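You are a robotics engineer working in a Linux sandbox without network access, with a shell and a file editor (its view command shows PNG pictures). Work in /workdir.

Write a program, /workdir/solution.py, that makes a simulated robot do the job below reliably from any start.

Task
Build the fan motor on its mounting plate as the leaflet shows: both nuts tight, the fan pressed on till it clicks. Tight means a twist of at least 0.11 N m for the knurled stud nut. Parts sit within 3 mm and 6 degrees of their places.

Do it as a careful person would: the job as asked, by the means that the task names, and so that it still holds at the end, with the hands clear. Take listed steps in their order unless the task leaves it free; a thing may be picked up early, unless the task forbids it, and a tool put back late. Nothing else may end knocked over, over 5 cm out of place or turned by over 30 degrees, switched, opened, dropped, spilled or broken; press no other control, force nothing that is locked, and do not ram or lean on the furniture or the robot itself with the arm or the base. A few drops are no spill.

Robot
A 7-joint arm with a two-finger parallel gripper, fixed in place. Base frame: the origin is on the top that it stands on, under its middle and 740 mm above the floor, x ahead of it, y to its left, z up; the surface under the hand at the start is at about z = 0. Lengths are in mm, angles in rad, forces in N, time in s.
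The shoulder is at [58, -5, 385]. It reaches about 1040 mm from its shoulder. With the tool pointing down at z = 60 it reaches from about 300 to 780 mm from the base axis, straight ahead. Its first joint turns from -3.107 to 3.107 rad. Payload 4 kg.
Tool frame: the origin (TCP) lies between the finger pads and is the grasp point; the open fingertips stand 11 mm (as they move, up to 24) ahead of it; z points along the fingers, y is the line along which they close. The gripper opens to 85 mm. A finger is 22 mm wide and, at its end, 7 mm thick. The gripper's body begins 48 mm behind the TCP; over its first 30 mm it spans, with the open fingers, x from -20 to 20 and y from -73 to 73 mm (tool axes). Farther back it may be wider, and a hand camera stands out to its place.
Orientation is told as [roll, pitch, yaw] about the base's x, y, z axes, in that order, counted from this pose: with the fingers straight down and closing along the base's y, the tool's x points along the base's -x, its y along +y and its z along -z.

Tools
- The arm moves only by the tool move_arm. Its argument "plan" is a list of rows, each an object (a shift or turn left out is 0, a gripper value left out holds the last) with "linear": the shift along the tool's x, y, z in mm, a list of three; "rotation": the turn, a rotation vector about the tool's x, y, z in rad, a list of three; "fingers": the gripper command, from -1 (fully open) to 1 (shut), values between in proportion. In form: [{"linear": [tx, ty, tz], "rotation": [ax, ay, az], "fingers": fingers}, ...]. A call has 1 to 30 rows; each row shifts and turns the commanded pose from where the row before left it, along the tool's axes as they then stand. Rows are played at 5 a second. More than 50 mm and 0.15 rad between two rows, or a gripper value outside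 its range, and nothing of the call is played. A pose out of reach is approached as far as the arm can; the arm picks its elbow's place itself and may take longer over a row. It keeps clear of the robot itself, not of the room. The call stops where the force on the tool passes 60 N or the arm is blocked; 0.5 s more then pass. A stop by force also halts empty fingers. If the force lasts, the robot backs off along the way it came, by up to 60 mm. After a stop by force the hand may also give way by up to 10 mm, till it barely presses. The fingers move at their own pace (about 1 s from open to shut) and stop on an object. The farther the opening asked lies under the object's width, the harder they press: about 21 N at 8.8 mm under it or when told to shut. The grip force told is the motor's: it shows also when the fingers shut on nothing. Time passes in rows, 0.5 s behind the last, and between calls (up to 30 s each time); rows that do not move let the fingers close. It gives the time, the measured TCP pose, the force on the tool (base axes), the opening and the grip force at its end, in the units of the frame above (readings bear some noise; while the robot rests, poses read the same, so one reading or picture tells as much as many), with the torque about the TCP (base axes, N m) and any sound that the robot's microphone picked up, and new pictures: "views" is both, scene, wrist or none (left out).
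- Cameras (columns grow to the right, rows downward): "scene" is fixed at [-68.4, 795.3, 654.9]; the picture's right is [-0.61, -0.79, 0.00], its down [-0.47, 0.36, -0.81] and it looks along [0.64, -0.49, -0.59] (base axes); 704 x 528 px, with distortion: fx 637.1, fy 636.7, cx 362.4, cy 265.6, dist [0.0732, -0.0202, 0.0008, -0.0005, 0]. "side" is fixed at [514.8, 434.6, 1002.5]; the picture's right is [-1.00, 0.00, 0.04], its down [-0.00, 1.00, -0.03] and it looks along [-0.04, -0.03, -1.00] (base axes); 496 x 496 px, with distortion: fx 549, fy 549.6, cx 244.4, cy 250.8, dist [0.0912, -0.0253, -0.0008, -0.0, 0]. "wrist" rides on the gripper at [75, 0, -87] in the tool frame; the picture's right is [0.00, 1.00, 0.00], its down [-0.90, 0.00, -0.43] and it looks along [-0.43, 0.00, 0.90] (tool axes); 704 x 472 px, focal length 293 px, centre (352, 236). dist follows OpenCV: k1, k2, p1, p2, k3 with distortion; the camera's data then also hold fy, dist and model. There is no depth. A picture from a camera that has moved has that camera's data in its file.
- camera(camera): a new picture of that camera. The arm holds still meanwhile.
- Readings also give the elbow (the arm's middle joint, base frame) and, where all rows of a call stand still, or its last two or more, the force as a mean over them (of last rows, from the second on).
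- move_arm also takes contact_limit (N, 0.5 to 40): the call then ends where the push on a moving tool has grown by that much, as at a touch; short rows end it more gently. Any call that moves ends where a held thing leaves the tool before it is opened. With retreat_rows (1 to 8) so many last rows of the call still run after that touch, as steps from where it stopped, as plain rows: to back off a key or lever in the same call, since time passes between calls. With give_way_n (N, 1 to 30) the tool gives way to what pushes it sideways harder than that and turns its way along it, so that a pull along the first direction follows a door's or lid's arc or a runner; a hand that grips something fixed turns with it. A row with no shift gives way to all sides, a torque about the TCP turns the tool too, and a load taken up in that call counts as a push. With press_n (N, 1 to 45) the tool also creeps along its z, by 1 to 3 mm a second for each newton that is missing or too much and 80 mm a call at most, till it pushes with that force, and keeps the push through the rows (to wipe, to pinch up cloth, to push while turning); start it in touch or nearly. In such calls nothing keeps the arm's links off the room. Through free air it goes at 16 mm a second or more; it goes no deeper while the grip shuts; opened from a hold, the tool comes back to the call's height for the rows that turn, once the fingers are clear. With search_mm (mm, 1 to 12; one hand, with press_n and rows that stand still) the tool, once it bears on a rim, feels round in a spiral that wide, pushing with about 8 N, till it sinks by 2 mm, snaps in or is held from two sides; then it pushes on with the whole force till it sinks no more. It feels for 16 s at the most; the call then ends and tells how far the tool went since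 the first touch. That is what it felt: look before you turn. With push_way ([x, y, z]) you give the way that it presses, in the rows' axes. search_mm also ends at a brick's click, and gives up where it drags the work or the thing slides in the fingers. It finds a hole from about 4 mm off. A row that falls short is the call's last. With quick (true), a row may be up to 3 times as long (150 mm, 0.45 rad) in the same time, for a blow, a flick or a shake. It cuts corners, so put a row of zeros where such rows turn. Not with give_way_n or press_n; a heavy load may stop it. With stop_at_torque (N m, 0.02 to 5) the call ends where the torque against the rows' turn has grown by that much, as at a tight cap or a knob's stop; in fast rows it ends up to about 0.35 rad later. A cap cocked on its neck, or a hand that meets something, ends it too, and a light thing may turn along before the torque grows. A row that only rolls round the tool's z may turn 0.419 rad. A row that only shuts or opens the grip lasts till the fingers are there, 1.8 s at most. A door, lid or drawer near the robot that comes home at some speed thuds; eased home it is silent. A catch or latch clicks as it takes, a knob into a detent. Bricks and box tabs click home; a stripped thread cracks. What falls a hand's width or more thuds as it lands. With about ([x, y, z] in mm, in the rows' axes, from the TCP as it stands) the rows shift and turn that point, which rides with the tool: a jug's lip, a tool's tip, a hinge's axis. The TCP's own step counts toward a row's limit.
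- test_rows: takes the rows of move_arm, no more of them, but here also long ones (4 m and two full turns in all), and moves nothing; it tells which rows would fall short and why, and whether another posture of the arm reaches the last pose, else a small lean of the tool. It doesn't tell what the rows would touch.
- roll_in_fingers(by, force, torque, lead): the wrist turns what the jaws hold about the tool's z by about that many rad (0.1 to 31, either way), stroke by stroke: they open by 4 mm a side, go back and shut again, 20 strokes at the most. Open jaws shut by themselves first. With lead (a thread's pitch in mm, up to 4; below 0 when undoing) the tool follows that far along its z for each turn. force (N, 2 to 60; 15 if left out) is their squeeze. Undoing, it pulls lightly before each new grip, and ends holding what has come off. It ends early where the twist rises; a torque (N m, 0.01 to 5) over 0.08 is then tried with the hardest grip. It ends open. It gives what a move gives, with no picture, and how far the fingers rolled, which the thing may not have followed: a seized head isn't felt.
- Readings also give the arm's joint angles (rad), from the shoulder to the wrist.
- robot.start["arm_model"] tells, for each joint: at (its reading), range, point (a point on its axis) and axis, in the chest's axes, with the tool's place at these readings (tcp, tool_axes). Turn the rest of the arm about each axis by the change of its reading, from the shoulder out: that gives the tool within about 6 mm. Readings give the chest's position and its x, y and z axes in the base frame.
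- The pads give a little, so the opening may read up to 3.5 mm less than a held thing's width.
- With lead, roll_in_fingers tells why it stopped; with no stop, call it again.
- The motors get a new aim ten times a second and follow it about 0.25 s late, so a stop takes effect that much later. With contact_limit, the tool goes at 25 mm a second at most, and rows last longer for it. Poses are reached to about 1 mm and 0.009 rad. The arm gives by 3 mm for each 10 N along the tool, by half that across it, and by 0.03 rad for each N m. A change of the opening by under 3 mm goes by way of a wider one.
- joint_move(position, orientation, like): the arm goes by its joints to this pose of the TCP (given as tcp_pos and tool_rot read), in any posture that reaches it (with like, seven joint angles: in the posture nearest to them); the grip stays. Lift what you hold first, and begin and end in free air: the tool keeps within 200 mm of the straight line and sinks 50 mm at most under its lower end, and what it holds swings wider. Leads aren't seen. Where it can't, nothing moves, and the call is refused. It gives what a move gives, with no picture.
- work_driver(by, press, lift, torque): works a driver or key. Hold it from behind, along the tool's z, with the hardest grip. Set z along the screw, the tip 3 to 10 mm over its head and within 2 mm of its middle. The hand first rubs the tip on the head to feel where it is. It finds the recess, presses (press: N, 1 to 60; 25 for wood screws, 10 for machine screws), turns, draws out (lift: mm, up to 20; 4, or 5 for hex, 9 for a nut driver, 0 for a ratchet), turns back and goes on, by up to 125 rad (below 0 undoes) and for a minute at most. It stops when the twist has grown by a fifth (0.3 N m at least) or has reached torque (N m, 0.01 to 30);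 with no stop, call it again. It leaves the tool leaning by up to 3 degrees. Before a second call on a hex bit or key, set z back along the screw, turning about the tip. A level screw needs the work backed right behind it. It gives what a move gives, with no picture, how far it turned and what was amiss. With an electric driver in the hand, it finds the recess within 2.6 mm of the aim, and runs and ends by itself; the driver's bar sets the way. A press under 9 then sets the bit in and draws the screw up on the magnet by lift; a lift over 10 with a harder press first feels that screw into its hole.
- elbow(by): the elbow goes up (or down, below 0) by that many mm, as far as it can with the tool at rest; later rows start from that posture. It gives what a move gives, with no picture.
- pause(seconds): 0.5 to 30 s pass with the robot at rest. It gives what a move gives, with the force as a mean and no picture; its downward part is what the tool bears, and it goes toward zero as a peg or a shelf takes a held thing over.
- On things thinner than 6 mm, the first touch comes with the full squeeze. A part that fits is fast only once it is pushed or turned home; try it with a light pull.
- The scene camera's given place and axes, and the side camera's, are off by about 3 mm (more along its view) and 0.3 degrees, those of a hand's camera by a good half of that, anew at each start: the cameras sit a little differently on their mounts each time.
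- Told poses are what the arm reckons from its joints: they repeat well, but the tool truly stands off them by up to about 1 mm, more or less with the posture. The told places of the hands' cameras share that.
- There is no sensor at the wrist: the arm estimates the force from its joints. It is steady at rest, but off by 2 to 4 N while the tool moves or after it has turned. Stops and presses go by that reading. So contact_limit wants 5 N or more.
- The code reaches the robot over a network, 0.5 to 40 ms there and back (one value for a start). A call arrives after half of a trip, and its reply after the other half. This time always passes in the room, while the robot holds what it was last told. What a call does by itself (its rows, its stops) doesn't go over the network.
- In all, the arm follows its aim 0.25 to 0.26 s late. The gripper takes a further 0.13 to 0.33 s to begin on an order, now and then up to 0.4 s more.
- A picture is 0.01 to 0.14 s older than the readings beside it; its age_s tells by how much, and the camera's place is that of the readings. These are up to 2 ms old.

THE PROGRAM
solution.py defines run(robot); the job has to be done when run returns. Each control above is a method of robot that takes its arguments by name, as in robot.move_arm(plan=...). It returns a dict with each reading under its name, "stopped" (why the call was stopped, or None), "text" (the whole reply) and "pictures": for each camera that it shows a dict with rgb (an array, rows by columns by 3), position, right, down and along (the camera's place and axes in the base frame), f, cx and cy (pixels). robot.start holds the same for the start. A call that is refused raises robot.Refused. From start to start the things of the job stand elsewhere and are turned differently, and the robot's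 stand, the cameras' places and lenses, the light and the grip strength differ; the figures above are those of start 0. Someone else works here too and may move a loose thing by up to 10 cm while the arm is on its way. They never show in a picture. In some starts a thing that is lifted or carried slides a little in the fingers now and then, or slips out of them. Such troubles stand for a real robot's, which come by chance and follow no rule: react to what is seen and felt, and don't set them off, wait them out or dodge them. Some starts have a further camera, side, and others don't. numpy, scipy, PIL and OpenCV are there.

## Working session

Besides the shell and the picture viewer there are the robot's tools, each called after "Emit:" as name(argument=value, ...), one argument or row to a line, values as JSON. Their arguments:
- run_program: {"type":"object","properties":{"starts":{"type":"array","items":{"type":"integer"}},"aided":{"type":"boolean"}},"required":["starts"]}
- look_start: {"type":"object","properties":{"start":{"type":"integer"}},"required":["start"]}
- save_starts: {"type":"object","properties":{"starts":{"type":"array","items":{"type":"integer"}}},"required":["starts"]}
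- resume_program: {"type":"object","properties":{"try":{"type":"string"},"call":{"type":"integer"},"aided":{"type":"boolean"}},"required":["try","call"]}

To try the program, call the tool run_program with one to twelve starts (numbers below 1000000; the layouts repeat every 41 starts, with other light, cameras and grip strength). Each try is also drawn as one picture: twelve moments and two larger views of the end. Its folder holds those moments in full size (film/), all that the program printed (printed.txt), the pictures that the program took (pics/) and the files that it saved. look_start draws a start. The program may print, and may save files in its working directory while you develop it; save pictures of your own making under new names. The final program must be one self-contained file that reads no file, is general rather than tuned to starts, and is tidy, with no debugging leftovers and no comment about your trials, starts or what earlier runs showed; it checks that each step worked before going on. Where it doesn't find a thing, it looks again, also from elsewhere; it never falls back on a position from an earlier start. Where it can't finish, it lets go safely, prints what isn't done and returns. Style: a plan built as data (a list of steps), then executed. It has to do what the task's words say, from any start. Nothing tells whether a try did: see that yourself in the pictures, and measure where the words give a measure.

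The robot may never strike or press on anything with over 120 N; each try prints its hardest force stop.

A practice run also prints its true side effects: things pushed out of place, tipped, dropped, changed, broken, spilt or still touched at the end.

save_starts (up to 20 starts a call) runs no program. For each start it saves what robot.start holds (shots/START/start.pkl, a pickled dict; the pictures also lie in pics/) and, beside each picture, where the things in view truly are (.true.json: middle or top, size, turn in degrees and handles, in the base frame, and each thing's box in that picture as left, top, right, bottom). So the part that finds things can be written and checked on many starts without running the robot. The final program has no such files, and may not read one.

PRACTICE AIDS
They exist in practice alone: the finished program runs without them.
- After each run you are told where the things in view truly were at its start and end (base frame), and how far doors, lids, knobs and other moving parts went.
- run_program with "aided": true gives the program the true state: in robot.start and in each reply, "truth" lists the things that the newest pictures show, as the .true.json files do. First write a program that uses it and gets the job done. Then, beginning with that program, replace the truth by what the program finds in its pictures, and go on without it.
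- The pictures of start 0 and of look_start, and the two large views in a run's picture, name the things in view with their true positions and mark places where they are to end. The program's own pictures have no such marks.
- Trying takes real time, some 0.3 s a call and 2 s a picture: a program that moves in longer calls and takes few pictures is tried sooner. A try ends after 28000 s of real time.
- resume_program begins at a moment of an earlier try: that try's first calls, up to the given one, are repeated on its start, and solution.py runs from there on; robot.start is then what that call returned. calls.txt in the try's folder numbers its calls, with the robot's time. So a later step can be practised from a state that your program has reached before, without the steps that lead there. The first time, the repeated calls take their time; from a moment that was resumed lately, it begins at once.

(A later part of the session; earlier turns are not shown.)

```bash
cd /workdir && cmp solution.py clean_045.py && echo same && python -m py_compile solution.py && ls runs | tail -14 && ls runs/045_start131 && tail -20 runs/045_start131/printed.txt
```

```text
same
044_start77
044_start81
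045_start124
045_start125
045_start126
045_start127
045_start128
045_start129
045_start130
045_start131
045_start132
045_start133
045_start134
045_start135
calls.txt
film
film.png
pics
printed.txt
solution.py
Setback with the first nut: it slipped out of the fingers.
The fingers slip on the first nut at a twist that reads 0.074 N m, so 0.11 N m is not confirmed.
The fingers slip on the second nut at a twist that reads 0.068 N m, so 0.11 N m is not confirmed.
The motor is built: both nuts are drawn up and the fan has clicked on.
```

View /workdir/runs/045_start131/film.png

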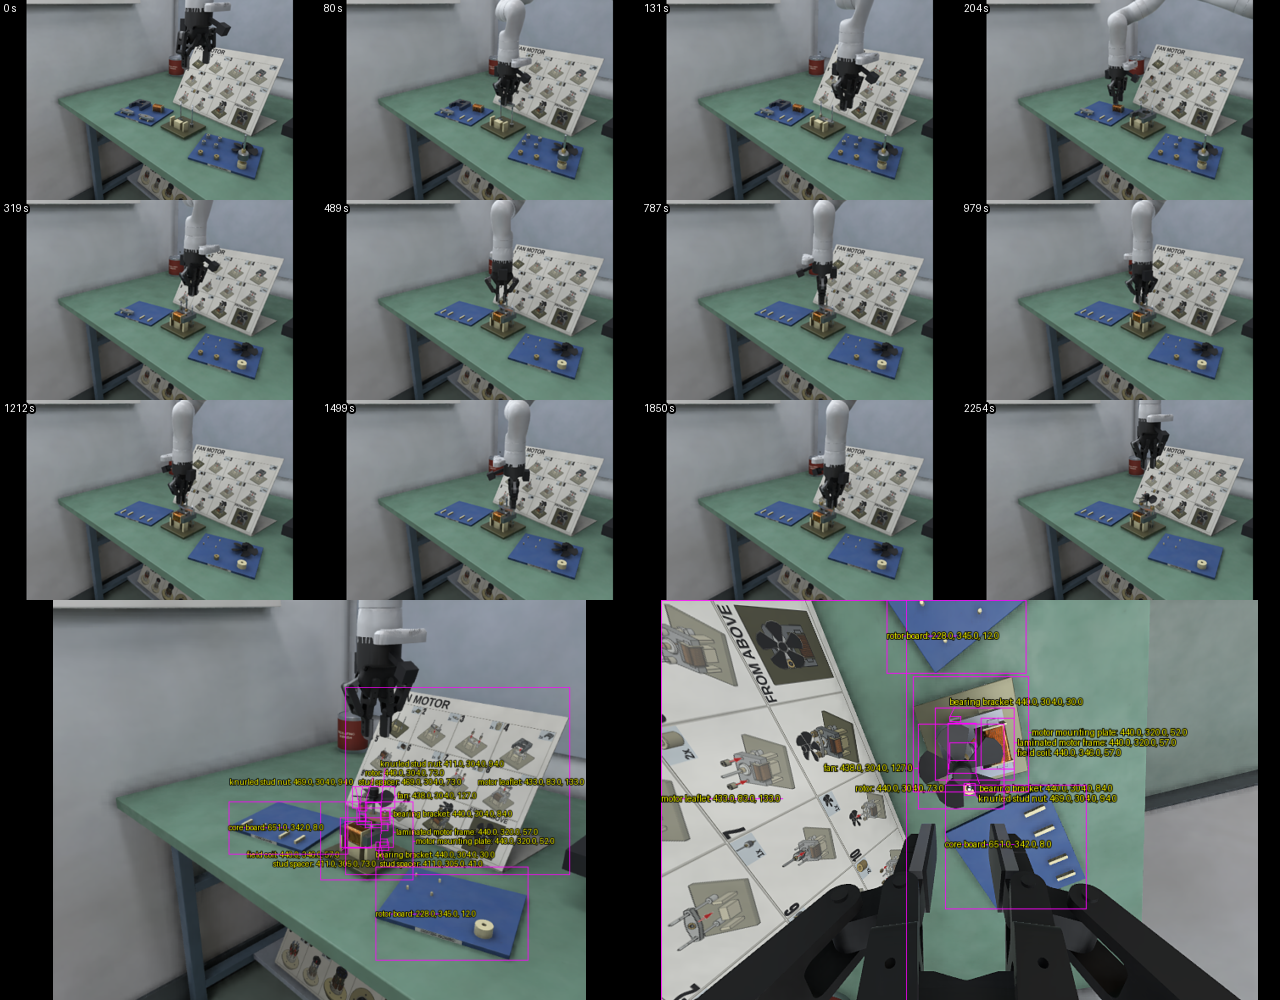

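```bash
cd /workdir && ls && cat mk.sh && ls src_045 && wc -l src_045/* && grep -n "^def \|^class \|^    def " solution.py
```

```text
__pycache__
base0.py
base1.py
cal.pkl
cand.pkl
cand2.pkl
clean_028.py
clean_042.py
clean_045.py
dev.py
dev1.py
drop.py
drop2.py
drop3.py
drops.pkl
dsum.py
edge.py
esum.sh
exp_ax.py
exp_tw.py
exp_tw2.py
exp_tw3.py
exp_tw4.py
exp_tw5.py
exp_tw6.py
exp_unw.py
flip.py
hook.py
job2.py
mk.sh
mont.py
old_e_job.py
pics
res1.py
res2.py
runs
shots
solution.py
src
src_024
src_026
src_028
src_042
src_045
start0
survey.py
t1.py
t10.py
t11.py
t12.py
t13.py
t14.py
t15.py
t16.py
t17.py
t18.py
t19.py
t2.py
t20.py
t21.py
t22.py
t23.py
t24.py
t25.py
t26.py
t27.py
t28.py
t29.py
t3.py
t30.py
t31.py
t32.py
t33.py
t34.py
t35.py
t36.py
t37.py
t38.py
t39.py
t4.py
t40.py
t41.py
t42.py
t43.py
t44.py
t45.py
t46.py
t47.py
t48.py
t5.py
t6.py
t7.py
t8.py
t9.py
tools.py
v
weak.py
#!/bin/bash
cd /workdir; cat src/[a-z]_*.py "$@" > solution.py; python3 -c "import solution" && wc -l solution.py
a_geometry.py
b_parts.py
c_vision.py
d_arm.py
e_bench.py
f_job.py
  188 src_045/a_geometry.py
   91 src_045/b_parts.py
  219 src_045/c_vision.py
  227 src_045/d_arm.py
  312 src_045/e_bench.py
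  314 src_045/f_job.py
 1351 total
23:def turn(axis, angle=1.0):
27:def rotvec(rot):
31:def norm(v):
35:def unit(v):
39:def grid(middle, reach, step, z):
45:class Pose:
48:    def __init__(self, pos=(0, 0, 0), rot=np.eye(3)):
51:    def __call__(self, points):
54:    def __matmul__(self, other):
57:    def __add__(self, shift):
60:    def inverse(self):
63:    def at_height(self, z):
66:    def turned(self, rot, about):
71:    def yaw(self):
75:    def tilt(self):
83:def disc(diameter, x=0.0):
88:def rounded(length, width, radius):
93:def box(x0, x1, y0, y1):
97:def mirrored(*right_half):
101:def prism_edges(prism, spacing=2.0):
125:def prism_points(prism):
135:class Shape:
138:    def __init__(self, *prisms):
150:    def beside(edges):
153:    def holds(self, points):
157:    def hides(self, points, eye):
163:    def outline(self, pose, eye, rough=False):
179:    def tops(self, pose):
185:    def placed(self, pose):
285:def fingertip(opening):
290:class View:
293:    def __init__(self, picture, opening=85, mount_error=np.zeros(6), cast=1):
309:    def correct(self, mount_error):
313:    def project(self, points):
317:    def on_plane(self, pixels, z):
322:    def shows(self, points):
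336:    def behind(self, shape, pose, points):
341:    def cells(self, points):
346:    def silhouette(self, shape, pose):
355:    def boards(self):
362:    def surroundings(self):
372:    def edges(self, shape, pose, blockers=(), rough=False):
383:    def nearest_edges(self, pixels, normals, reach):
398:    def directions(self):
403:    def likeness(self, shape, pose, shifts=((0, 0),)):
410:    def aligned(self, shape, pose, reach=8):
420:def fit(views, shape, pose, slack, blockers=(), reach=5, heading=0.0, mount_slack=np.zeros(6)):
452:def best(matches):
456:def flat_slack(part, pose, shift=5):
461:def resting(part, rot, floor):
466:def guesses(view, part, floor, allowed, lie=np.eye(3), count=40):
477:    def under(pixel, rot):
510:class Setback(Exception):
514:class Failure(Exception):
518:def hand(pos, yaw=0.0, lean=0.0):
523:def wrist_yaw(tool):
528:def to_wrist(tool):
532:def reachable(tool):
537:def above(point, height=TRAVEL):
545:def way(start, end, shares):
555:def rows_along(poses):
560:def path(start, end, pace=None):
568:def headroom(tool, opening, tops):
586:def fingers(opening):
590:class Arm:
593:    def __init__(self, robot):
602:    def tool(self):
608:    def opening(self):
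612:    def wrist_bent_back(self):
615:    def play(self, rows, **options):
630:    def play_all(self, rows, **options):
633:    def move(self, target, pace=None, opening=None, **options):
641:    def go(self, target, opening=None):
657:    def feel(self, target, pace):
668:    def rise(self, height=TRAVEL):
672:    def grip(self, opening):
676:    def roll(self, angle, rows=4):
685:    def search(self):
690:    def let_go(self):
698:    def look(self, tool=None, opening=None):
710:    def can_reach(self, *targets):
714:    def unwind(self):
735:def grips_on(part, pose):
739:def is_round(part):
744:def is_small(part):
748:def slant(part, held):
754:def grasp_on(pose, grip, floor, yaw, lean, offset=0):
761:def grasps_on(part, pose, floor):
771:class Bench:
774:    def __init__(self, arm):
781:    def survey(self):
803:    def calibrate(self, overview, plate):
815:    def clearance(self, point):
818:    def on_bench(self, point):
821:    def on_plate(self, point):
824:    def tops(self):
828:    def loose_tops(self):
832:    def spot_plate(self, view):
840:    def track_plate(self, view, load=()):
849:    def find_plate(self):
858:    def look_round(self, first, height):
868:    def standing_out(self, view, part, pose):
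882:    def new_places(self, views, part, grips, least):
897:    def known_places(self, part):
903:    def sightings(self, part, lost_at=None):
919:    def floors(self, view, part, point):
927:    def settle(self, views, part, pose):
953:    def clutter(self, view, part, pose, floor):
961:    def choose_grasp(self, part, pose, view, wanted_slant):
990:    def can_raise(self, part, pose):
998:    def approach(self, part, pose, wanted_slant):
1018:    def hover(self, part, pose, grasp):
1026:    def free_spots(self):
1049:def hold_on(part, grip, held):
1060:class Job:
1061:    def __init__(self, robot):
1068:    def carry_out(self, step):
1079:    def withdraw(self):
1087:    def stand_clear(self):
1100:    def find(self, _):
1103:    def mount(self, step):
1119:    def pick(self, part, places, wanted_slant=0.0):
1134:    def lift(self, part, grip):
1147:    def check_hold(self, view):
1161:    def placing(self, places, tops):
1171:    def set_down(self, lies=(), fall=2.5):
1185:    def release_at(self, tool):
1193:    def insert(self, step):
1237:    def is_seated(self, step):
1250:    def watch_nut(self, step):
1272:    def check_thread(self, step):
1282:    def turn_over(self):
1293:    def run_down(self, watch):
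1308:    def tighten(self, step):
1328:    def press(self, step):
1342:def run(robot):
```

```bash
cd /workdir && for s in 124 125 126 127 128 129 130 131 132 133 134 135; do echo "== $s"; cat runs/045_start$s/printed.txt; done; echo; tail -60 runs/045_start134/calls.txt | cut -c1-260
```

```text
== 124
The fingers slip on the first nut at a twist that reads 0.066 N m, so 0.11 N m is not confirmed.
The fingers slip on the second nut at a twist that reads 0.071 N m, so 0.11 N m is not confirmed.
The motor is built: both nuts are drawn up and the fan has clicked on.
== 125
The fingers slip on the first nut at a twist that reads 0.178 N m.
The fingers slip on the second nut at a twist that reads 0.116 N m.
The motor is built: both nuts are drawn up and the fan has clicked on.
== 126
The fingers slip on the first nut at a twist that reads 0.112 N m.
The fingers slip on the second nut at a twist that reads 0.086 N m, so 0.11 N m is not confirmed.
The motor is built: both nuts are drawn up and the fan has clicked on.
== 127
The fingers slip on the first nut at a twist that reads 0.203 N m.
The fingers slip on the second nut at a twist that reads 0.190 N m.
The motor is built: both nuts are drawn up and the fan has clicked on.
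== 128
The fingers slip on the first nut at a twist that reads 0.127 N m.
The fingers slip on the second nut at a twist that reads 0.124 N m.
The motor is built: both nuts are drawn up and the fan has clicked on.
== 129
The fingers slip on the first nut at a twist that reads 0.125 N m.
The fingers slip on the second nut at a twist that reads 0.135 N m.
The motor is built: both nuts are drawn up and the fan has clicked on.
== 130
The fingers slip on the first nut at a twist that reads 0.117 N m.
The fingers slip on the second nut at a twist that reads 0.145 N m.
The motor is built: both nuts are drawn up and the fan has clicked on.
== 131
Setback with the first nut: it slipped out of the fingers.
The fingers slip on the first nut at a twist that reads 0.074 N m, so 0.11 N m is not confirmed.
The fingers slip on the second nut at a twist that reads 0.068 N m, so 0.11 N m is not confirmed.
The motor is built: both nuts are drawn up and the fan has clicked on.
== 132
The fingers slip on the first nut at a twist that reads 0.137 N m.
The fingers slip on the second nut at a twist that reads 0.116 N m.
Setback with the fan: it slipped out of the fingers.
The motor is built: both nuts are drawn up and the fan has clicked on.
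== 133
The fingers slip on the first nut at a twist that reads 0.145 N m.
The fingers slip on the second nut at a twist that reads 0.112 N m.
The motor is built: both nuts are drawn up and the fan has clicked on.
== 134
The fingers slip on the first nut at a twist that reads 0.081 N m, so 0.11 N m is not confirmed.
The fingers slip on the second nut at a twist that reads 0.077 N m, so 0.11 N m is not confirmed.
The motor is built: both nuts are drawn up and the fan has clicked on.
== 135
The fingers slip on the first nut at a twist that reads 0.195 N m.
The fingers slip on the second nut at a twist that reads 0.148 N m.
The motor is built: both nuts are drawn up and the fan has clicked on.

1020 2163.0 s move_arm
1021 2169.5 s move_arm
1022 2176.0 s move_arm
1023 2177.4 s move_arm
1024 2178.5 s move_arm
1025 2178.5 s camera
1026 2182.8 s move_arm
1027 2182.8 s camera
1028 2184.1 s move_arm
1029 2190.6 s move_arm
1030 2197.1 s move_arm
1031 2203.6 s move_arm
1032 2210.1 s move_arm
1033 2211.5 s move_arm
1034 2212.6 s move_arm
1035 2212.6 s camera
1036 2216.9 s move_arm
1037 2216.9 s camera
1038 2218.2 s move_arm
1039 2224.7 s move_arm
1040 2231.2 s move_arm
1041 2237.7 s move_arm
1042 2244.2 s move_arm
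1043 2245.3 s move_arm
1044 2246.4 s move_arm
1045 2246.4 s camera
1046 2250.7 s move_arm
1047 2250.7 s camera
1048 2252.0 s move_arm
1049 2258.3 s move_arm
1050 2259.4 s move_arm
1051 2259.4 s camera
1052 2259.7 s test_rows
1053 2261.5 s move_arm
1054 2263.0 s move_arm
1055 2263.0 s camera
1056 2263.6 s test_rows
1057 2264.8 s move_arm
1058 2266.5 s move_arm
1059 2267.8 s move_arm
1060 2269.3 s move_arm
1061 2270.6 s move_arm
1062 2270.8 s test_rows
1063 2273.1 s move_arm
1064 2274.2 s move_arm
1065 2274.2 s camera
1066 2275.6 s move_arm
1067 2276.7 s move_arm
1068 2277.4 s move_arm
1069 2279.3 s move_arm
1070 2280.0 s move_arm
1071 2282.7 s move_arm
1072 2284.2 s move_arm
1073 2284.9 s move_arm
1074 2286.0 s move_arm
1075 2287.1 s move_arm
1076 2287.9 s move_arm
1077 2288.8 s move_arm
1078 2289.9 s move_arm
1079 2291.1 s move_arm
```

```bash
cd /workdir && cat src_045/f_job.py && cat src_045/d_arm.py
```

```text
# ---------------------------------------------------------------- the job

ATTEMPTS = 10
STROKE = 1.56
NUT_WIDTH = NUT.upright[0].width
NUT_GAP = NUT_WIDTH + 6
TIGHT = 0.11
FAN_PUSH = 35
CLICKS = {"click", "snap"}


def hold_on(part, grip, held):
    """Where a part sits in the tool's frame once the fingers have centred and squared it."""
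    axis = held.rot[:, 2]
    across = unit(Y - axis * axis[1]) if is_round(part) and abs(axis[1]) < 0.7 else held.rot @ grip.rot[1]
    held = held.turned(turn(np.cross(across, Y), np.sign(across[1])) @ held.rot, grip.point)
    held = held + -held(grip.point)[1] * Y
    if part.reversible and axis[2] > 0:
        held = held.turned(held.rot @ turn(X, np.pi), part.shape.middle)
    return held


class Job:
    def __init__(self, robot):
        self.arm = Arm(robot)
        self.bench = Bench(self.arm)
        self.setbacks = Setback, robot.Refused
        self.part = self.grip = self.held = self.source = self.taken_at = None
        self.descents = 0

    def carry_out(self, step):
        self.source, self.bench.tried, self.bench.missed = None, [], []
        for attempt in range(ATTEMPTS):
            try:
                if attempt:
                    self.withdraw()
                return getattr(self, step.action)(step)
            except self.setbacks as setback:
                print(f"Setback with {step.what}: {setback}.")
        raise Failure("every attempt went wrong")

    def withdraw(self):
        if self.arm.loaded:
            self.arm.rise(CLEAR + norm(self.held.pos))
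        else:
            self.arm.let_go()
        if self.arm.cramped:
            self.arm.unwind()

    def stand_clear(self):
        """Puts down what is still held, if need be where it was taken, and takes the hand away."""
        for attempt in range(3):
            try:
                if self.arm.loaded and attempt:
                    self.release_at(self.taken_at)
                elif self.arm.loaded:
                    self.set_down()
                self.arm.let_go()
                return self.arm.rise(260)
            except self.setbacks as setback:
                print(f"Setback in standing clear: {setback}.")

    def find(self, _):
        self.bench.survey()

    def mount(self, step):
        arm, bench = self.arm, self.bench
        if arm.loaded and self.descents > 1:
            self.set_down()
        fell_home = self.source and not arm.loaded and bench.on_plate(arm.tool.pos) and self.is_seated(step)
        if not fell_home:
            if not arm.loaded:
                lost_at = self.source and 0.75 * self.source.pos + 0.25 * bench.plate.pos
                self.pick(step.part, bench.sightings(step.part, lost_at))
            felt = self.insert(step)
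            if step.part is NUT:
                self.check_thread(step)
            elif not (felt or self.is_seated(step)):
                raise Setback("it does not sit on its place")
        bench.motor = Shape(*bench.motor.prisms, *step.part.shape.placed(Pose(step.seat)))

    def pick(self, part, places, wanted_slant=0.0):
        """Takes a part from the first of these places where it turns out to be."""
        arm, bench = self.arm, self.bench
        found = next(filter(None, (bench.approach(part, pose, wanted_slant) for pose in places)), None)
        if not found:
            raise Failure(f"no {part.name} is to be seen where the hand can take it")
        self.source, (tool, grip, _) = found
        bench.missed.append((tool, grip))
        arm.feel(tool, 5)
        if arm.tool.pos[2] > tool.pos[2] + 2.5:
            if arm.tool(fingertip(arm.opening) * Z)[2] > self.source(part.shape.points)[:, 2].max() - 3:
                raise Setback("the fingers met something beside it")
            arm.move(arm.aim + 1.2 * Z)
        self.lift(part, grip)

    def lift(self, part, grip):
        """Shuts the fingers on the part that lies between them, and raises it."""
        arm = self.arm
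        arm.grip(0)
        if abs(arm.opening - grip.width) > 2:
            raise Setback("the fingers did not close on it as they should")
        self.bench.missed.clear()
        self.part, self.grip, self.descents = part, grip, 0
        self.held = hold_on(part, grip, arm.tool.inverse() @ self.source)
        self.source, self.taken_at, arm.loaded = arm.tool @ self.held, arm.tool, True
        arm.move(arm.aim + 25 * Z, pace=5)
        self.withdraw()

    def check_hold(self, view):
        """Sees how the held part sits in the fingers, in which it may have slid and swung."""
        part, gripped = self.part, view.tool @ self.held
        swings = 15 if self.grip is ROTOR.fallen[0] else 0 if is_round(part) else 3
        slides, matches = np.arange(-20 if part is ROTOR else -10, 8, 2.5), []
        for swing, slide in product(0.04 * np.arange(-swings, swings + 1), slides):
            start = gripped.turned(turn(view.tool.rot[:, 1], swing) @ gripped.rot, self.grip.point) + slide * Z
            slack = [1.5 if swing else 0.15, 1, 5, 0, 0, 0.1 if part is FAN else 0.01 * bool(part.period)]
            score, pose = fit([view], part.shape, start, slack, heading=view.tool.yaw, reach=4)
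            matches.append(Match(score - 0.15 * bool(swing), pose))
        score, pose = best(matches)
        if score > SEEN:
            self.held = view.tool.inverse() @ pose

    def placing(self, places, tops):
        """The best tool pose that has the held part at one of these poses, and how far short of it the hand stops."""
        arm, loose = self.arm, self.bench.loose_tops()
        tools = (place @ self.held.inverse() for place in places)
        options = [(tool, max(0, -headroom(tool, arm.opening, tops))) for tool in tools
                   if tool.tilt > 2.1 and reachable(tool)]
        options.sort(key=lambda option: option[1] + 3 * abs(wrist_yaw(option[0]) - self.bench.plate.yaw)
                     + 50 * (headroom(option[0], arm.opening, loose) < -option[1]))
        return next((option for option in options if arm.can_reach(option[0] + 100 * Z, option[0])), (None, np.inf))

    def set_down(self, lies=(), fall=2.5):
        """Puts the held part on a bare stretch of table, upright or ready to be stood up, or else where it was."""
        bench, part = self.bench, self.part
        self.withdraw()
        lies = lies or [np.eye(3)] * (part is not ROTOR) + [self.source.rot] * bool(self.source.tilt > 0.8)
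        for lie, spot in product(lies, bench.free_spots()):
            rots = [turn(Z, yaw) @ lie for yaw in np.arange(24) * np.pi / 12]
            places = [Pose(spot - rot @ part.shape.middle, rot).at_height(resting(part, rot, TABLE)) for rot in rots]
            tool, short = self.placing([p for p in places if p.tilt < 0.8 or bench.can_raise(part, p)], bench.tops())
            if short < fall:
                self.source = tool @ self.held
                return self.release_at(tool)
        self.release_at(self.taken_at)

    def release_at(self, tool):
        arm, height = self.arm, CLEAR + norm(self.held.pos)
        arm.rise(height)
        arm.go(tool.at_height(height))
        arm.go(tool + 35 * Z)
        arm.feel(tool + -3 * Z, 3)
        arm.let_go()

    def insert(self, step):
        """Lowers the held part to its seat and lets go; tells whether it was felt to rest there."""
        arm, bench, part = self.arm, self.bench, step.part
        seats = [bench.plate @ Pose(step.seat, turn(Z, yaw)) for yaw in np.arange(0, 6.28, part.period or np.pi / 18)]
        goal, short = self.placing(seats, bench.tops())
        if step.seat[2] + short > min(step.entries) - 4:
            self.set_down()
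            raise Setback("it had to be put down for a better grip")
        seat = bench.plate.inverse() @ goal @ self.held

        def at(height):
            return bench.plate @ seat.at_height(height) @ self.held.inverse()

        top = max(*step.entries, STUD_TOP)
        arm.go(at(CLEAR))
        view = arm.look(at(top + 14))
        self.check_hold(view)
        if not bench.track_plate(view, [(part.shape, view.tool @ self.held)]):
            bench.find_plate()
            arm.go(at(CLEAR + 80))
            arm.go(at(CLEAR))
        arm.heard.clear()
        self.descents += 1
        for height in (top + 9, top + 6):
            arm.go(at(height))
        for entry in step.entries:
            arm.feel(at(entry + 3), 4)
            arm.move(at(entry - 4), pace=1)
            if arm.tool.pos[2] > at(entry - 1.7).pos[2]:
                arm.move(at(entry + 0.5), pace=5)
                arm.search()
                seat = seat + (bench.plate.inverse()((arm.tool @ self.held).pos) - seat.pos)
                if seat.pos[2] > entry - 3:
                    raise Setback("it does not go onto its place")
                break
        if arm.aim.pos[2] > at(step.seat[2] + short + 4).pos[2]:
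            arm.feel(at(step.seat[2] + short + 4), 4)
        arm.feel(at(step.seat[2] + (short if short > 3 else -4.5)), 1)
        gap = arm.tool.pos[2] - at(step.seat[2]).pos[2]
        if gap > short + 7:
            raise Setback("it stuck on its way down")
        arm.let_go()
        return abs(gap) < 2.5

    def is_seated(self, step):
        """Whether a picture shows the part on its seat."""
        bench, part = self.bench, step.part
        self.arm.rise()
        view = self.arm.look(above(bench.plate(step.seat) - 20 * X), OPEN)
        if not bench.track_plate(view, [(part.shape, bench.plate @ Pose(step.seat))]):
            bench.find_plate()
        seats = [bench.plate @ Pose(step.seat, turn(Z, yaw)) for yaw in np.arange(0, 1.26 if part is FAN else 0.1, 0.1)]
        score, pose = best(fit([view], part.shape, seat, [1, 1, 1, 0, 0, 0.05 * bool(part.period)],
                               [(bench.motor, bench.plate)]) for seat in seats)
        near = norm(pose.pos - seats[0].pos) < (8 if part is FAN else 4)
        return near and score > (0.58 if is_small(part) else 0.45)

    def watch_nut(self, step):
        """Brings the open fingers round a nut, then yields its pose each time that a stroke may begin."""
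        arm, bench = self.arm, self.bench

        def astride(nut, side):
            return hand(nut.pos + (3 + fingertip(NUT_WIDTH)) * Z, bench.plate.yaw - np.pi + side * STROKE / 2)

        nut = Pose(step.seat).at_height(NUT_START - 1)
        if not bench.track_plate(arm.look(astride(bench.plate @ nut, -1).at_height(TRAVEL), NUT_GAP)):
            bench.find_plate()
            raise Setback("the plate had to be found again")
        nut = bench.plate @ nut
        if arm.feel(astride(nut, -1), 5):
            raise Setback("the fingers met something beside it")
        while True:
            views = [arm.look(astride(nut, side)) for side in (-1, 1)]
            score, nut = best(fit(views, NUT.shape, nut + lift * Z, [2, 2, 2, 0, 0, 0], [(PLATE.shape, bench.plate)])
                              for lift in (1, -0.5, -2, -3.5))
            if score < 0.35:
                raise Setback("it is not to be seen on its stud")
            yield nut

    def check_thread(self, step):
        """Takes a nut off again if it has dropped past the start of the thread, as it does when it is upside down."""
        self.source = next(self.watch_nut(step))
        if self.source.pos[2] - self.bench.plate.pos[2] < (NUT_START + NUT_SEAT) / 2:
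            self.arm.feel(self.arm.aim + -4 * Z, 2)
            self.lift(NUT, NUT.upright[0])
            self.turn_over()
            raise Setback("it had to be turned over")
        self.arm.rise()

    def turn_over(self):
        """Lays the held nut on its side, and takes it up again from its other end."""
        bench, one_way_nut = self.bench, NUT._replace(reversible=False)
        self.set_down()
        self.pick(NUT, chain([self.source], bench.sightings(NUT, self.source.pos)), wanted_slant=abs(LEANS[-1]))
        axis = -self.held.rot[:, 2]
        side = unit(Z - axis * axis[2])
        self.part, self.held = one_way_nut, self.held.turned(np.c_[side, np.cross(axis, side), axis], NUT.shape.middle)
        self.set_down([ON_SIDE], fall=15)
        self.pick(one_way_nut, chain([self.source], bench.sightings(NUT, self.source.pos)))

    def run_down(self, watch):
        """Gives a nut whole turns till it is on its seat and has sunk no more for two of them."""
        arm, heights = self.arm, []
        for nut in islice(watch, 14):
            heights.append(nut.pos[2] - self.bench.plate.pos[2] - NUT_SEAT)
            if len(heights) > 2 and heights[-3] - heights[-1] < 0.6 and heights[-1] < 2:
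                return
            for stroke in range(4):
                if stroke:
                    arm.roll(-STROKE)
                arm.grip(0)
                arm.roll(STROKE)
                arm.grip(NUT_GAP)
        raise Failure("the nut does not run down its stud")

    def tighten(self, step):
        """Runs a nut down, and draws it up in slow strokes of the hardest grip.

        The twist is what the hand is relieved of as it opens. A weak grip slips before that reads TIGHT,
        but still takes the nut a little further in each stroke: the weaker it is, the more strokes it gets.
        """
        arm, watch, twists, squeezes = self.arm, self.watch_nut(step), [], []
        self.run_down(watch)
        while len(twists) < 6 or (np.mean(twists) < TIGHT and sum(squeezes) < 400):
            arm.grip(0)
            arm.roll(STROKE, rows=120)
            strained = arm.reply
            arm.grip(NUT_GAP)
            twists.append(strained["torque"][2] - arm.reply["torque"][2])
            squeezes.append(strained["finger_force"])
            next(watch)
        arm.rise()
        print(f"The fingers slip on {step.what} at a twist that reads {np.mean(twists):.3f} N m"
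              + ("." if np.mean(twists) >= TIGHT else f", so {TIGHT} N m is not confirmed."))

    def press(self, step):
        """Pushes on the fan's hub with shut fingers, unless it has clicked home under the hand that brought it."""
        arm = self.arm
        if not arm.heard & CLICKS and self.is_seated(step):
            home = hand(self.bench.plate(step.seat) + (FAN.shape.size[2] + fingertip(0)) * Z)
            arm.rise(home.pos[2] + 25)
            arm.go(home + 25 * Z, 0)
            arm.feel(home, 3)
            arm.move(home + -15 * Z, pace=1, contact_limit=FAN_PUSH)
            arm.go(home + 25 * Z)
        if not arm.heard & CLICKS:
            raise Setback("it has not clicked")


def run(robot):
    job, left = Job(robot), list(PLAN)
    try:
        while left:
            job.carry_out(left[0])
            left.pop(0)
        print("The motor is built: both nuts are drawn up and the fan has clicked on.")
    except Failure as failure:
        print(f"Stopped, as {failure}. Not done: {', '.join(f'{step.action} {step.what}' for step in left)}.")
    job.stand_clear()
# ---------------------------------------------------------------- the arm

OPEN = 85
CLEAR = SHAFT_TOP + 14
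TRAVEL = 165
TOUCH = 10
SHOULDER = np.array([60, 0, 385])
STRETCH = 720
POSTURE = [0.3, 0.5, -0.56, 1.4, 0.28, 1.24, 0.67]


class Setback(Exception):
    """Something went wrong that another attempt may put right."""


class Failure(Exception):
    """The job cannot go on."""


def hand(pos, yaw=0.0, lean=0.0):
    """A tool pose with the fingers down; a positive lean tips the hand towards its camera."""
    return Pose(pos, turn(Z, yaw) @ turn(Y, -lean) @ DOWN)


def wrist_yaw(tool):
    """The tool's yaw, counted within the wrist's range."""
    return (tool.yaw + 1.5 * np.pi) % (2 * np.pi) - 1.5 * np.pi


def to_wrist(tool):
    return tool([0, 0, -309.5]) - SHOULDER


def reachable(tool):
    bearing = np.arctan2(tool.pos[1], tool.pos[0])
    return 300 < norm(to_wrist(tool)) < STRETCH and -4.7 < wrist_yaw(tool) - bearing < 0.02


def above(point, height=TRAVEL):
    """A pose within reach from which the camera looks down on a point; None if there is none."""
    poses = (hand([point[0] + 20 - back, point[1], height], 0, lean)
             for back in sorted(range(-120, 200, 20), key=abs)
             for lean in np.arange(0, 0.01 + max(back, 0) / 150, 0.05))
    return next(filter(reachable, poses), None)


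def way(start, end, shares):
    """Poses between two poses, which keep within the wrist's range and the arm's reach."""
    first, last = (turn(Z, -wrist_yaw(tool)) @ tool.rot for tool in (start, end))
    swing, lean = wrist_yaw(end) - wrist_yaw(start), rotvec(last @ first.T)
    tools = [Pose(start.pos + share * (end.pos - start.pos),
                  turn(Z, wrist_yaw(start) + share * swing) @ turn(lean, share) @ first) for share in shares]
    stretch = max(STRETCH, norm(to_wrist(start)), norm(to_wrist(end)))
    return [tool + min(0, stretch - norm(to_wrist(tool))) * unit(to_wrist(tool) * [1, 1, 0]) for tool in tools]


def rows_along(poses):
    steps = [before.inverse() @ after for before, after in zip(poses, poses[1:])]
    return [{"linear": step.pos.tolist(), "rotation": rotvec(step.rot).tolist()} for step in steps]


def path(start, end, pace=None):
    """Rows from one pose to another, of pace mm each or else eased in and out."""
    angle = sum(norm(row["rotation"]) for row in rows_along(way(start, end, np.linspace(0, 1, 9))))
    count = int(np.ceil(max(norm(end.pos - start.pos) / (pace or 28), angle / 0.085, 1 if pace else 3)))
    shares = np.linspace(0, 1, count + 1)
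    return rows_along(way(start, end, shares if pace else (1 - np.cos(np.pi * shares)) / 2))


def headroom(tool, opening, tops):
    """How far the hand can sink before it meets one of these points."""
    tip, inner = fingertip(opening), opening / 2
    boxes = np.array([[(-12, inner, tip - 22), (12, inner + 7.5, tip)],
                      [(-13, inner, tip - 40), (13, inner + 17, tip - 22)],
                      [(-20, inner + 3, -48), (20, inner + 40, tip - 40)],
                      [(-21, 0, -78), (21, 74, -48)],
                      [(-45, 0, -140), (100, 55, -76)],
                      [(-50, 0, -330), (50, 50, -140)]])
    points, up = tool.inverse()(tops), tool.rot[2] + 1e-9
    room = np.inf
    for corners in np.concatenate([boxes, boxes * [1, -1, 1]]):
        ends = (corners[:, None] - points) / up
        enter, leave = ends.min(0).max(1), ends.max(0).min(1)
        room = enter[enter < leave].min(initial=room)
    return room


def fingers(opening):
    return {"fingers": float(np.clip(1 - 2 * opening / OPEN, -1, 1))}


class Arm:
    """The robot, moved by poses in the base frame."""

    def __init__(self, robot):
        self.robot, self.reply = robot, robot.start
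        self.bias, self.pictures = np.zeros(6), 0
        self.aim, self.home = self.tool, self.tool.pos
        self.mount_error, self.cast = np.zeros(6), 1
        self.loaded = self.cramped = False
        self.heard = set()

    @property
    def tool(self):
        """The tool's reading, brought into line with the told places of the hand camera."""
        rot = Rotation.from_euler("xyz", self.reply["tool_rot"]).as_matrix() @ DOWN
        return Pose(self.reply["tcp_pos"] + self.bias[:3], turn(self.bias[3:]) @ rot)

    @property
    def opening(self):
        return self.reply["grip_width"]

    @property
    def wrist_bent_back(self):
        return self.reply["joint angles"][5] < 0

    def play(self, rows, **options):
        """Plays rows and tells why they were stopped, if they were."""
        self.reply = self.robot.move_arm(plan=rows, **options)
        stopped = self.reply["stopped"] or ""
        for sounds in re.findall("heard:(.*)", self.reply["text"]):
            self.heard.update(re.findall("[a-z]+", sounds))
        short = "out of reach" in self.reply["text"]
        self.cramped |= short
        if stopped or short:
            self.aim = self.tool
        if self.loaded and (self.opening < 2 or "left the tool" in stopped):
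            self.loaded = False
            raise Setback("it slipped out of the fingers")
        return stopped

    def play_all(self, rows, **options):
        return any(self.play(rows[i:i + 30], **options) for i in range(0, len(rows), 30))

    def move(self, target, pace=None, opening=None, **options):
        rows = path(self.aim, target, pace)
        if opening is not None:
            rows[0].update(fingers(opening))
            rows.append(fingers(opening))
        self.aim = target
        return self.play_all(rows, **options)

    def go(self, target, opening=None):
        """Moves through free air, and learns from what is left of the way."""
        if self.wrist_bent_back and target.pos[2] > CLEAR + 15 and not self.can_reach(target):
            self.unwind()
        swings = norm(target.rot[:, 2] - self.aim.rot[:, 2]) > 0.4
        stopped = self.move(target, opening=opening)
        if swings and not stopped:
            self.reply = self.robot.elbow(by=200)
        if not stopped and norm(self.tool.pos - target.pos) > 3:
            self.aim = self.tool
            stopped = self.move(target, contact_limit=2 * TOUCH)
        if stopped or norm(self.tool.pos - target.pos) > 6:
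            raise Setback("the arm was held up on its way")
        self.aim = Pose(self.aim.pos + 0.4 * (self.tool.pos - self.aim.pos),
                        turn(rotvec(self.tool.rot @ self.aim.rot.T), 0.15) @ self.aim.rot)

    def feel(self, target, pace):
        """Moves till something bears the hand, and tells whether something does."""
        for _ in range(12):
            before = self.tool.pos
            if not self.move(target, pace, contact_limit=TOUCH):
                return False
            if norm(self.tool.pos - before) < 1:
                break
            pace = min(pace, 2)
        return True

    def rise(self, height=TRAVEL):
        if self.aim.pos[2] < height - 3:
            self.go(self.aim.at_height(height))

    def grip(self, opening):
        self.loaded = False
        self.play([fingers(opening)])

    def roll(self, angle, rows=4):
        """Turns the hand about its own axis."""
        self.aim = self.aim @ Pose(rot=turn(Z, angle))
        stopped = self.play_all([{"rotation": [0, 0, angle / rows]}] * rows)
        if "crack" in self.heard:
            raise Failure("the thread has stripped")
        if stopped:
            raise Setback("the hand was held up in its turn")

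    def search(self):
        """Feels round for the hole with the held part, and lets it sink as far as it will."""
        self.play([{}] * 3, press_n=8, search_mm=3, push_way=(-self.aim.rot[2]).tolist())
        self.aim = self.tool

    def let_go(self):
        """Takes the pressure off, opens a little and draws the fingers up."""
        self.loaded = False
        self.move(self.aim.at_height(self.tool.pos[2]), pace=5)
        self.grip(max(self.opening + 5, 11))
        self.move(self.aim + 20 * Z, pace=8)
        self.rise()

    def look(self, tool=None, opening=None):
        if tool:
            self.go(tool, opening)
        picture = self.robot.camera(camera="wrist")["pictures"]["wrist"]
        if not self.pictures:
            palm = np.mean(picture["rgb"][-25:, 320:384], axis=(0, 1))
            self.cast = np.clip(palm / palm[1], 0.87, 1.12)
        view = View(picture, self.opening, self.mount_error, self.cast)
        self.pictures += 1
        self.bias += np.r_[view.tool.pos - self.tool.pos, rotvec(view.tool.rot @ self.tool.rot.T)] / self.pictures
        return view

    def can_reach(self, *targets):
        poses = [self.aim] + [p for a, b in zip((self.aim, *targets), targets) for p in way(a, b, np.arange(1, 9) / 8)]
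        return "fall short" not in self.robot.test_rows(plan=rows_along(poses))["text"]

    def unwind(self):
        """Brings the arm, high over the work, into the posture that it works in, by way of a straight wrist."""
        for _ in range(20):
            if self.aim.pos[2] < 380:
                self.move(self.aim.at_height(390))
        for outward in (0.7, 0) if self.wrist_bent_back else (0,):
            rot = turn(unit(np.cross(self.home, Z)), outward) @ turn(Z, -np.pi / 2)
            self.reply = self.robot.joint_move(position=[*self.home[:2].tolist(), 380], like=POSTURE,
                                               orientation=Rotation.from_matrix(rot).as_euler("xyz").tolist())
            self.aim, self.cramped = self.tool, False
```

```bash
cd /workdir; cat src_045/b_parts.py
```

```text
# ---------------------------------------------------------------- the parts and the plan

STUD = 29
STUD_TOP = 104
SHAFT_TOP = 126
NUT_START, NUT_SEAT = 93, 88
TABLE, BOARD, PLATE_TOP = 0, 8, 12
STUD_HOLES = [disc(6, -STUD), disc(6, STUD)]
BLADE = np.array([(8, -4.1), (34.2, -16), (40.1, -9.4), (42.2, 0), (40.1, 9.4), (34.2, 16), (8, 4.1)])
ON_EDGE, ON_SIDE, CROSSWISE = (turn(axis, np.pi / 2) for axis in (X, Y, Z))

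# period: the turn after which the part looks the same (0 for a round one)
# stock: the height of its foot where it is laid out
# reversible: whether it is the same upside down
# upright, fallen: the grips on it when it stands and when it has tipped over, the best one first
Part = namedtuple("Part", "name shape period stock reversible upright fallen", defaults=(False, (), ()))
# rot: how the part lies; the fingers then close along y, across this width, on this point of it
Grip = namedtuple("Grip", "width point rot", defaults=(np.eye(3),))

PLATE = Part("mounting plate", Shape(
    Prism(box(-61.6, 61.6, -47.6, 79.6), 0, PLATE_TOP),
    Prism(box(29.8, 37, 30.4, 54.4), PLATE_TOP, 47.9),
    Prism(box(-37, -29.8, 30.4, 54.4), PLATE_TOP, 47.9),
    Prism(box(-16, 16, 32.4, 52.4), PLATE_TOP, 41),
    *(Prism(disc(14, x), PLATE_TOP, 26) for x in (-STUD, STUD)),
    *(Prism(disc(4.1, x), PLATE_TOP, STUD_TOP) for x in (-STUD, STUD)),
), 2 * np.pi, TABLE)

BRACKET = Part("bearing bracket", Shape(
    Prism(mirrored((8, -12.3), (37.2, -6.2), (37.2, 6.2), (8, 12.3)), 0, 8, [*STUD_HOLES, disc(7)], [disc(14.8)]),
), np.pi, 15, True, [Grip(24, (0, 0, 1.5)), Grip(74, (0, 0, 1.5), CROSSWISE)],
    [Grip(74, (0, 0, 4), CROSSWISE @ ON_EDGE), Grip(8, (0, 0, 4), ON_EDGE)])

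SPACER = Part("spacer", Shape(
    Prism(disc(12.8), 0, 14, [disc(6.2)]),
), 0, BOARD, True, [Grip(13, (0, 0, 6.5))], [Grip(13, (0, 0, 7), ON_SIDE), Grip(14, (0, 0, 7), CROSSWISE @ ON_SIDE)])

FRAME = Part("frame", Shape(
    Prism(mirrored((31.1, -22.4), (36.2, -17.2), (36.2, 54.2), (24, 54.2), (24, 48.2), (28.2, 48.2),
                   (28.2, 35.8), (24, 35.8), (24, 20)), 0, 18, [*STUD_HOLES, disc(32)]),
), 2 * np.pi, BOARD, False, [Grip(42, (0, -1.1, 7)), Grip(72, (0, 6, 7), CROSSWISE)])

COIL = Part("coil", Shape(
    Prism(box(20.1, 22.1, -13, 13), 0, 32),
    Prism(box(-22.1, -20.1, -13, 13), 0, 32),
    Prism(box(-28, 28, -5.9, 5.9), 7.2, 24.8),
    Prism(rounded(28, 23.4, 4.3), -20, 20, pose=Pose(16 * Z, ON_SIDE)),
), np.pi, BOARD, True, [Grip(26, (0, 0, 22)), Grip(56, (0, 0, 18), CROSSWISE)],
    [Grip(56, (0, 0, 16), CROSSWISE @ ON_EDGE), Grip(28, (0, 0, 16), ON_EDGE)])

ROTOR = Part("rotor", Shape(
    Prism(disc(4.4), 0, 106),
    Prism(disc(12), 14.6, 58.4),
    Prism(disc(27.7), 24.6, 48.4),
), 0, 10, False, [Grip(6, (0, 0, 66))], [Grip(6, (0, 0, 80), ON_SIDE), Grip(30, (0, 0, 38), ON_SIDE)])

NUT = Part("nut", Shape(
    Prism(disc(15.5), 0, 12, [disc(6.2)]),
), 0, BOARD, True, [Grip(16, (0, 0, 6.5))], [Grip(16, (0, 0, 6), ON_SIDE), Grip(12, (0, 0, 6), CROSSWISE @ ON_SIDE)])

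FAN = Part("fan", Shape(
    Prism(disc(16), 0, 26),
    *(Prism(BLADE, -0.6, 0.6, pose=Pose(6.2 * Z, turn(Z, 0.4 * np.pi * k + np.pi) @ turn(X, 0.315)))
      for k in range(5)),
), 0.4 * np.pi, BOARD, False, [Grip(18, (0, 0, 19))])

PARTS = BRACKET, SPACER, FRAME, COIL, ROTOR, NUT, FAN

# seat: the place of the part's foot on the plate; entries: the heights at which it meets a pin or a bore
Step = namedtuple("Step", "action what part seat entries", defaults=(None, None, ()))

PLAN = [
    Step("find", "the plate and the parts"),
    Step("mount", "the lower bracket", BRACKET, (0, 0, 26), [STUD_TOP]),
    Step("mount", "the first lower spacer", SPACER, (STUD, 0, 34), [STUD_TOP]),
    Step("mount", "the second lower spacer", SPACER, (-STUD, 0, 34), [STUD_TOP]),
    Step("mount", "the frame", FRAME, (0, 0, 48), [STUD_TOP]),
    Step("mount", "the coil", COIL, (0, 42.2, 41), [59]),
    Step("mount", "the rotor", ROTOR, (0, 0, 20), [42, 34]),
    Step("mount", "the first upper spacer", SPACER, (STUD, 0, 66), [STUD_TOP]),
    Step("mount", "the second upper spacer", SPACER, (-STUD, 0, 66), [STUD_TOP]),
    Step("mount", "the upper bracket", BRACKET, (0, 0, 80), [SHAFT_TOP, STUD_TOP]),
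    Step("mount", "the first nut", NUT, (STUD, 0, NUT_START), [STUD_TOP]),
    Step("tighten", "the first nut", NUT, (STUD, 0, NUT_SEAT)),
    Step("mount", "the second nut", NUT, (-STUD, 0, NUT_START), [STUD_TOP]),
    Step("tighten", "the second nut", NUT, (-STUD, 0, NUT_SEAT)),
    Step("mount", "the fan", FAN, (0, 0, 114), [SHAFT_TOP]),
    Step("press", "the fan", FAN, (0, 0, 114)),
]
```

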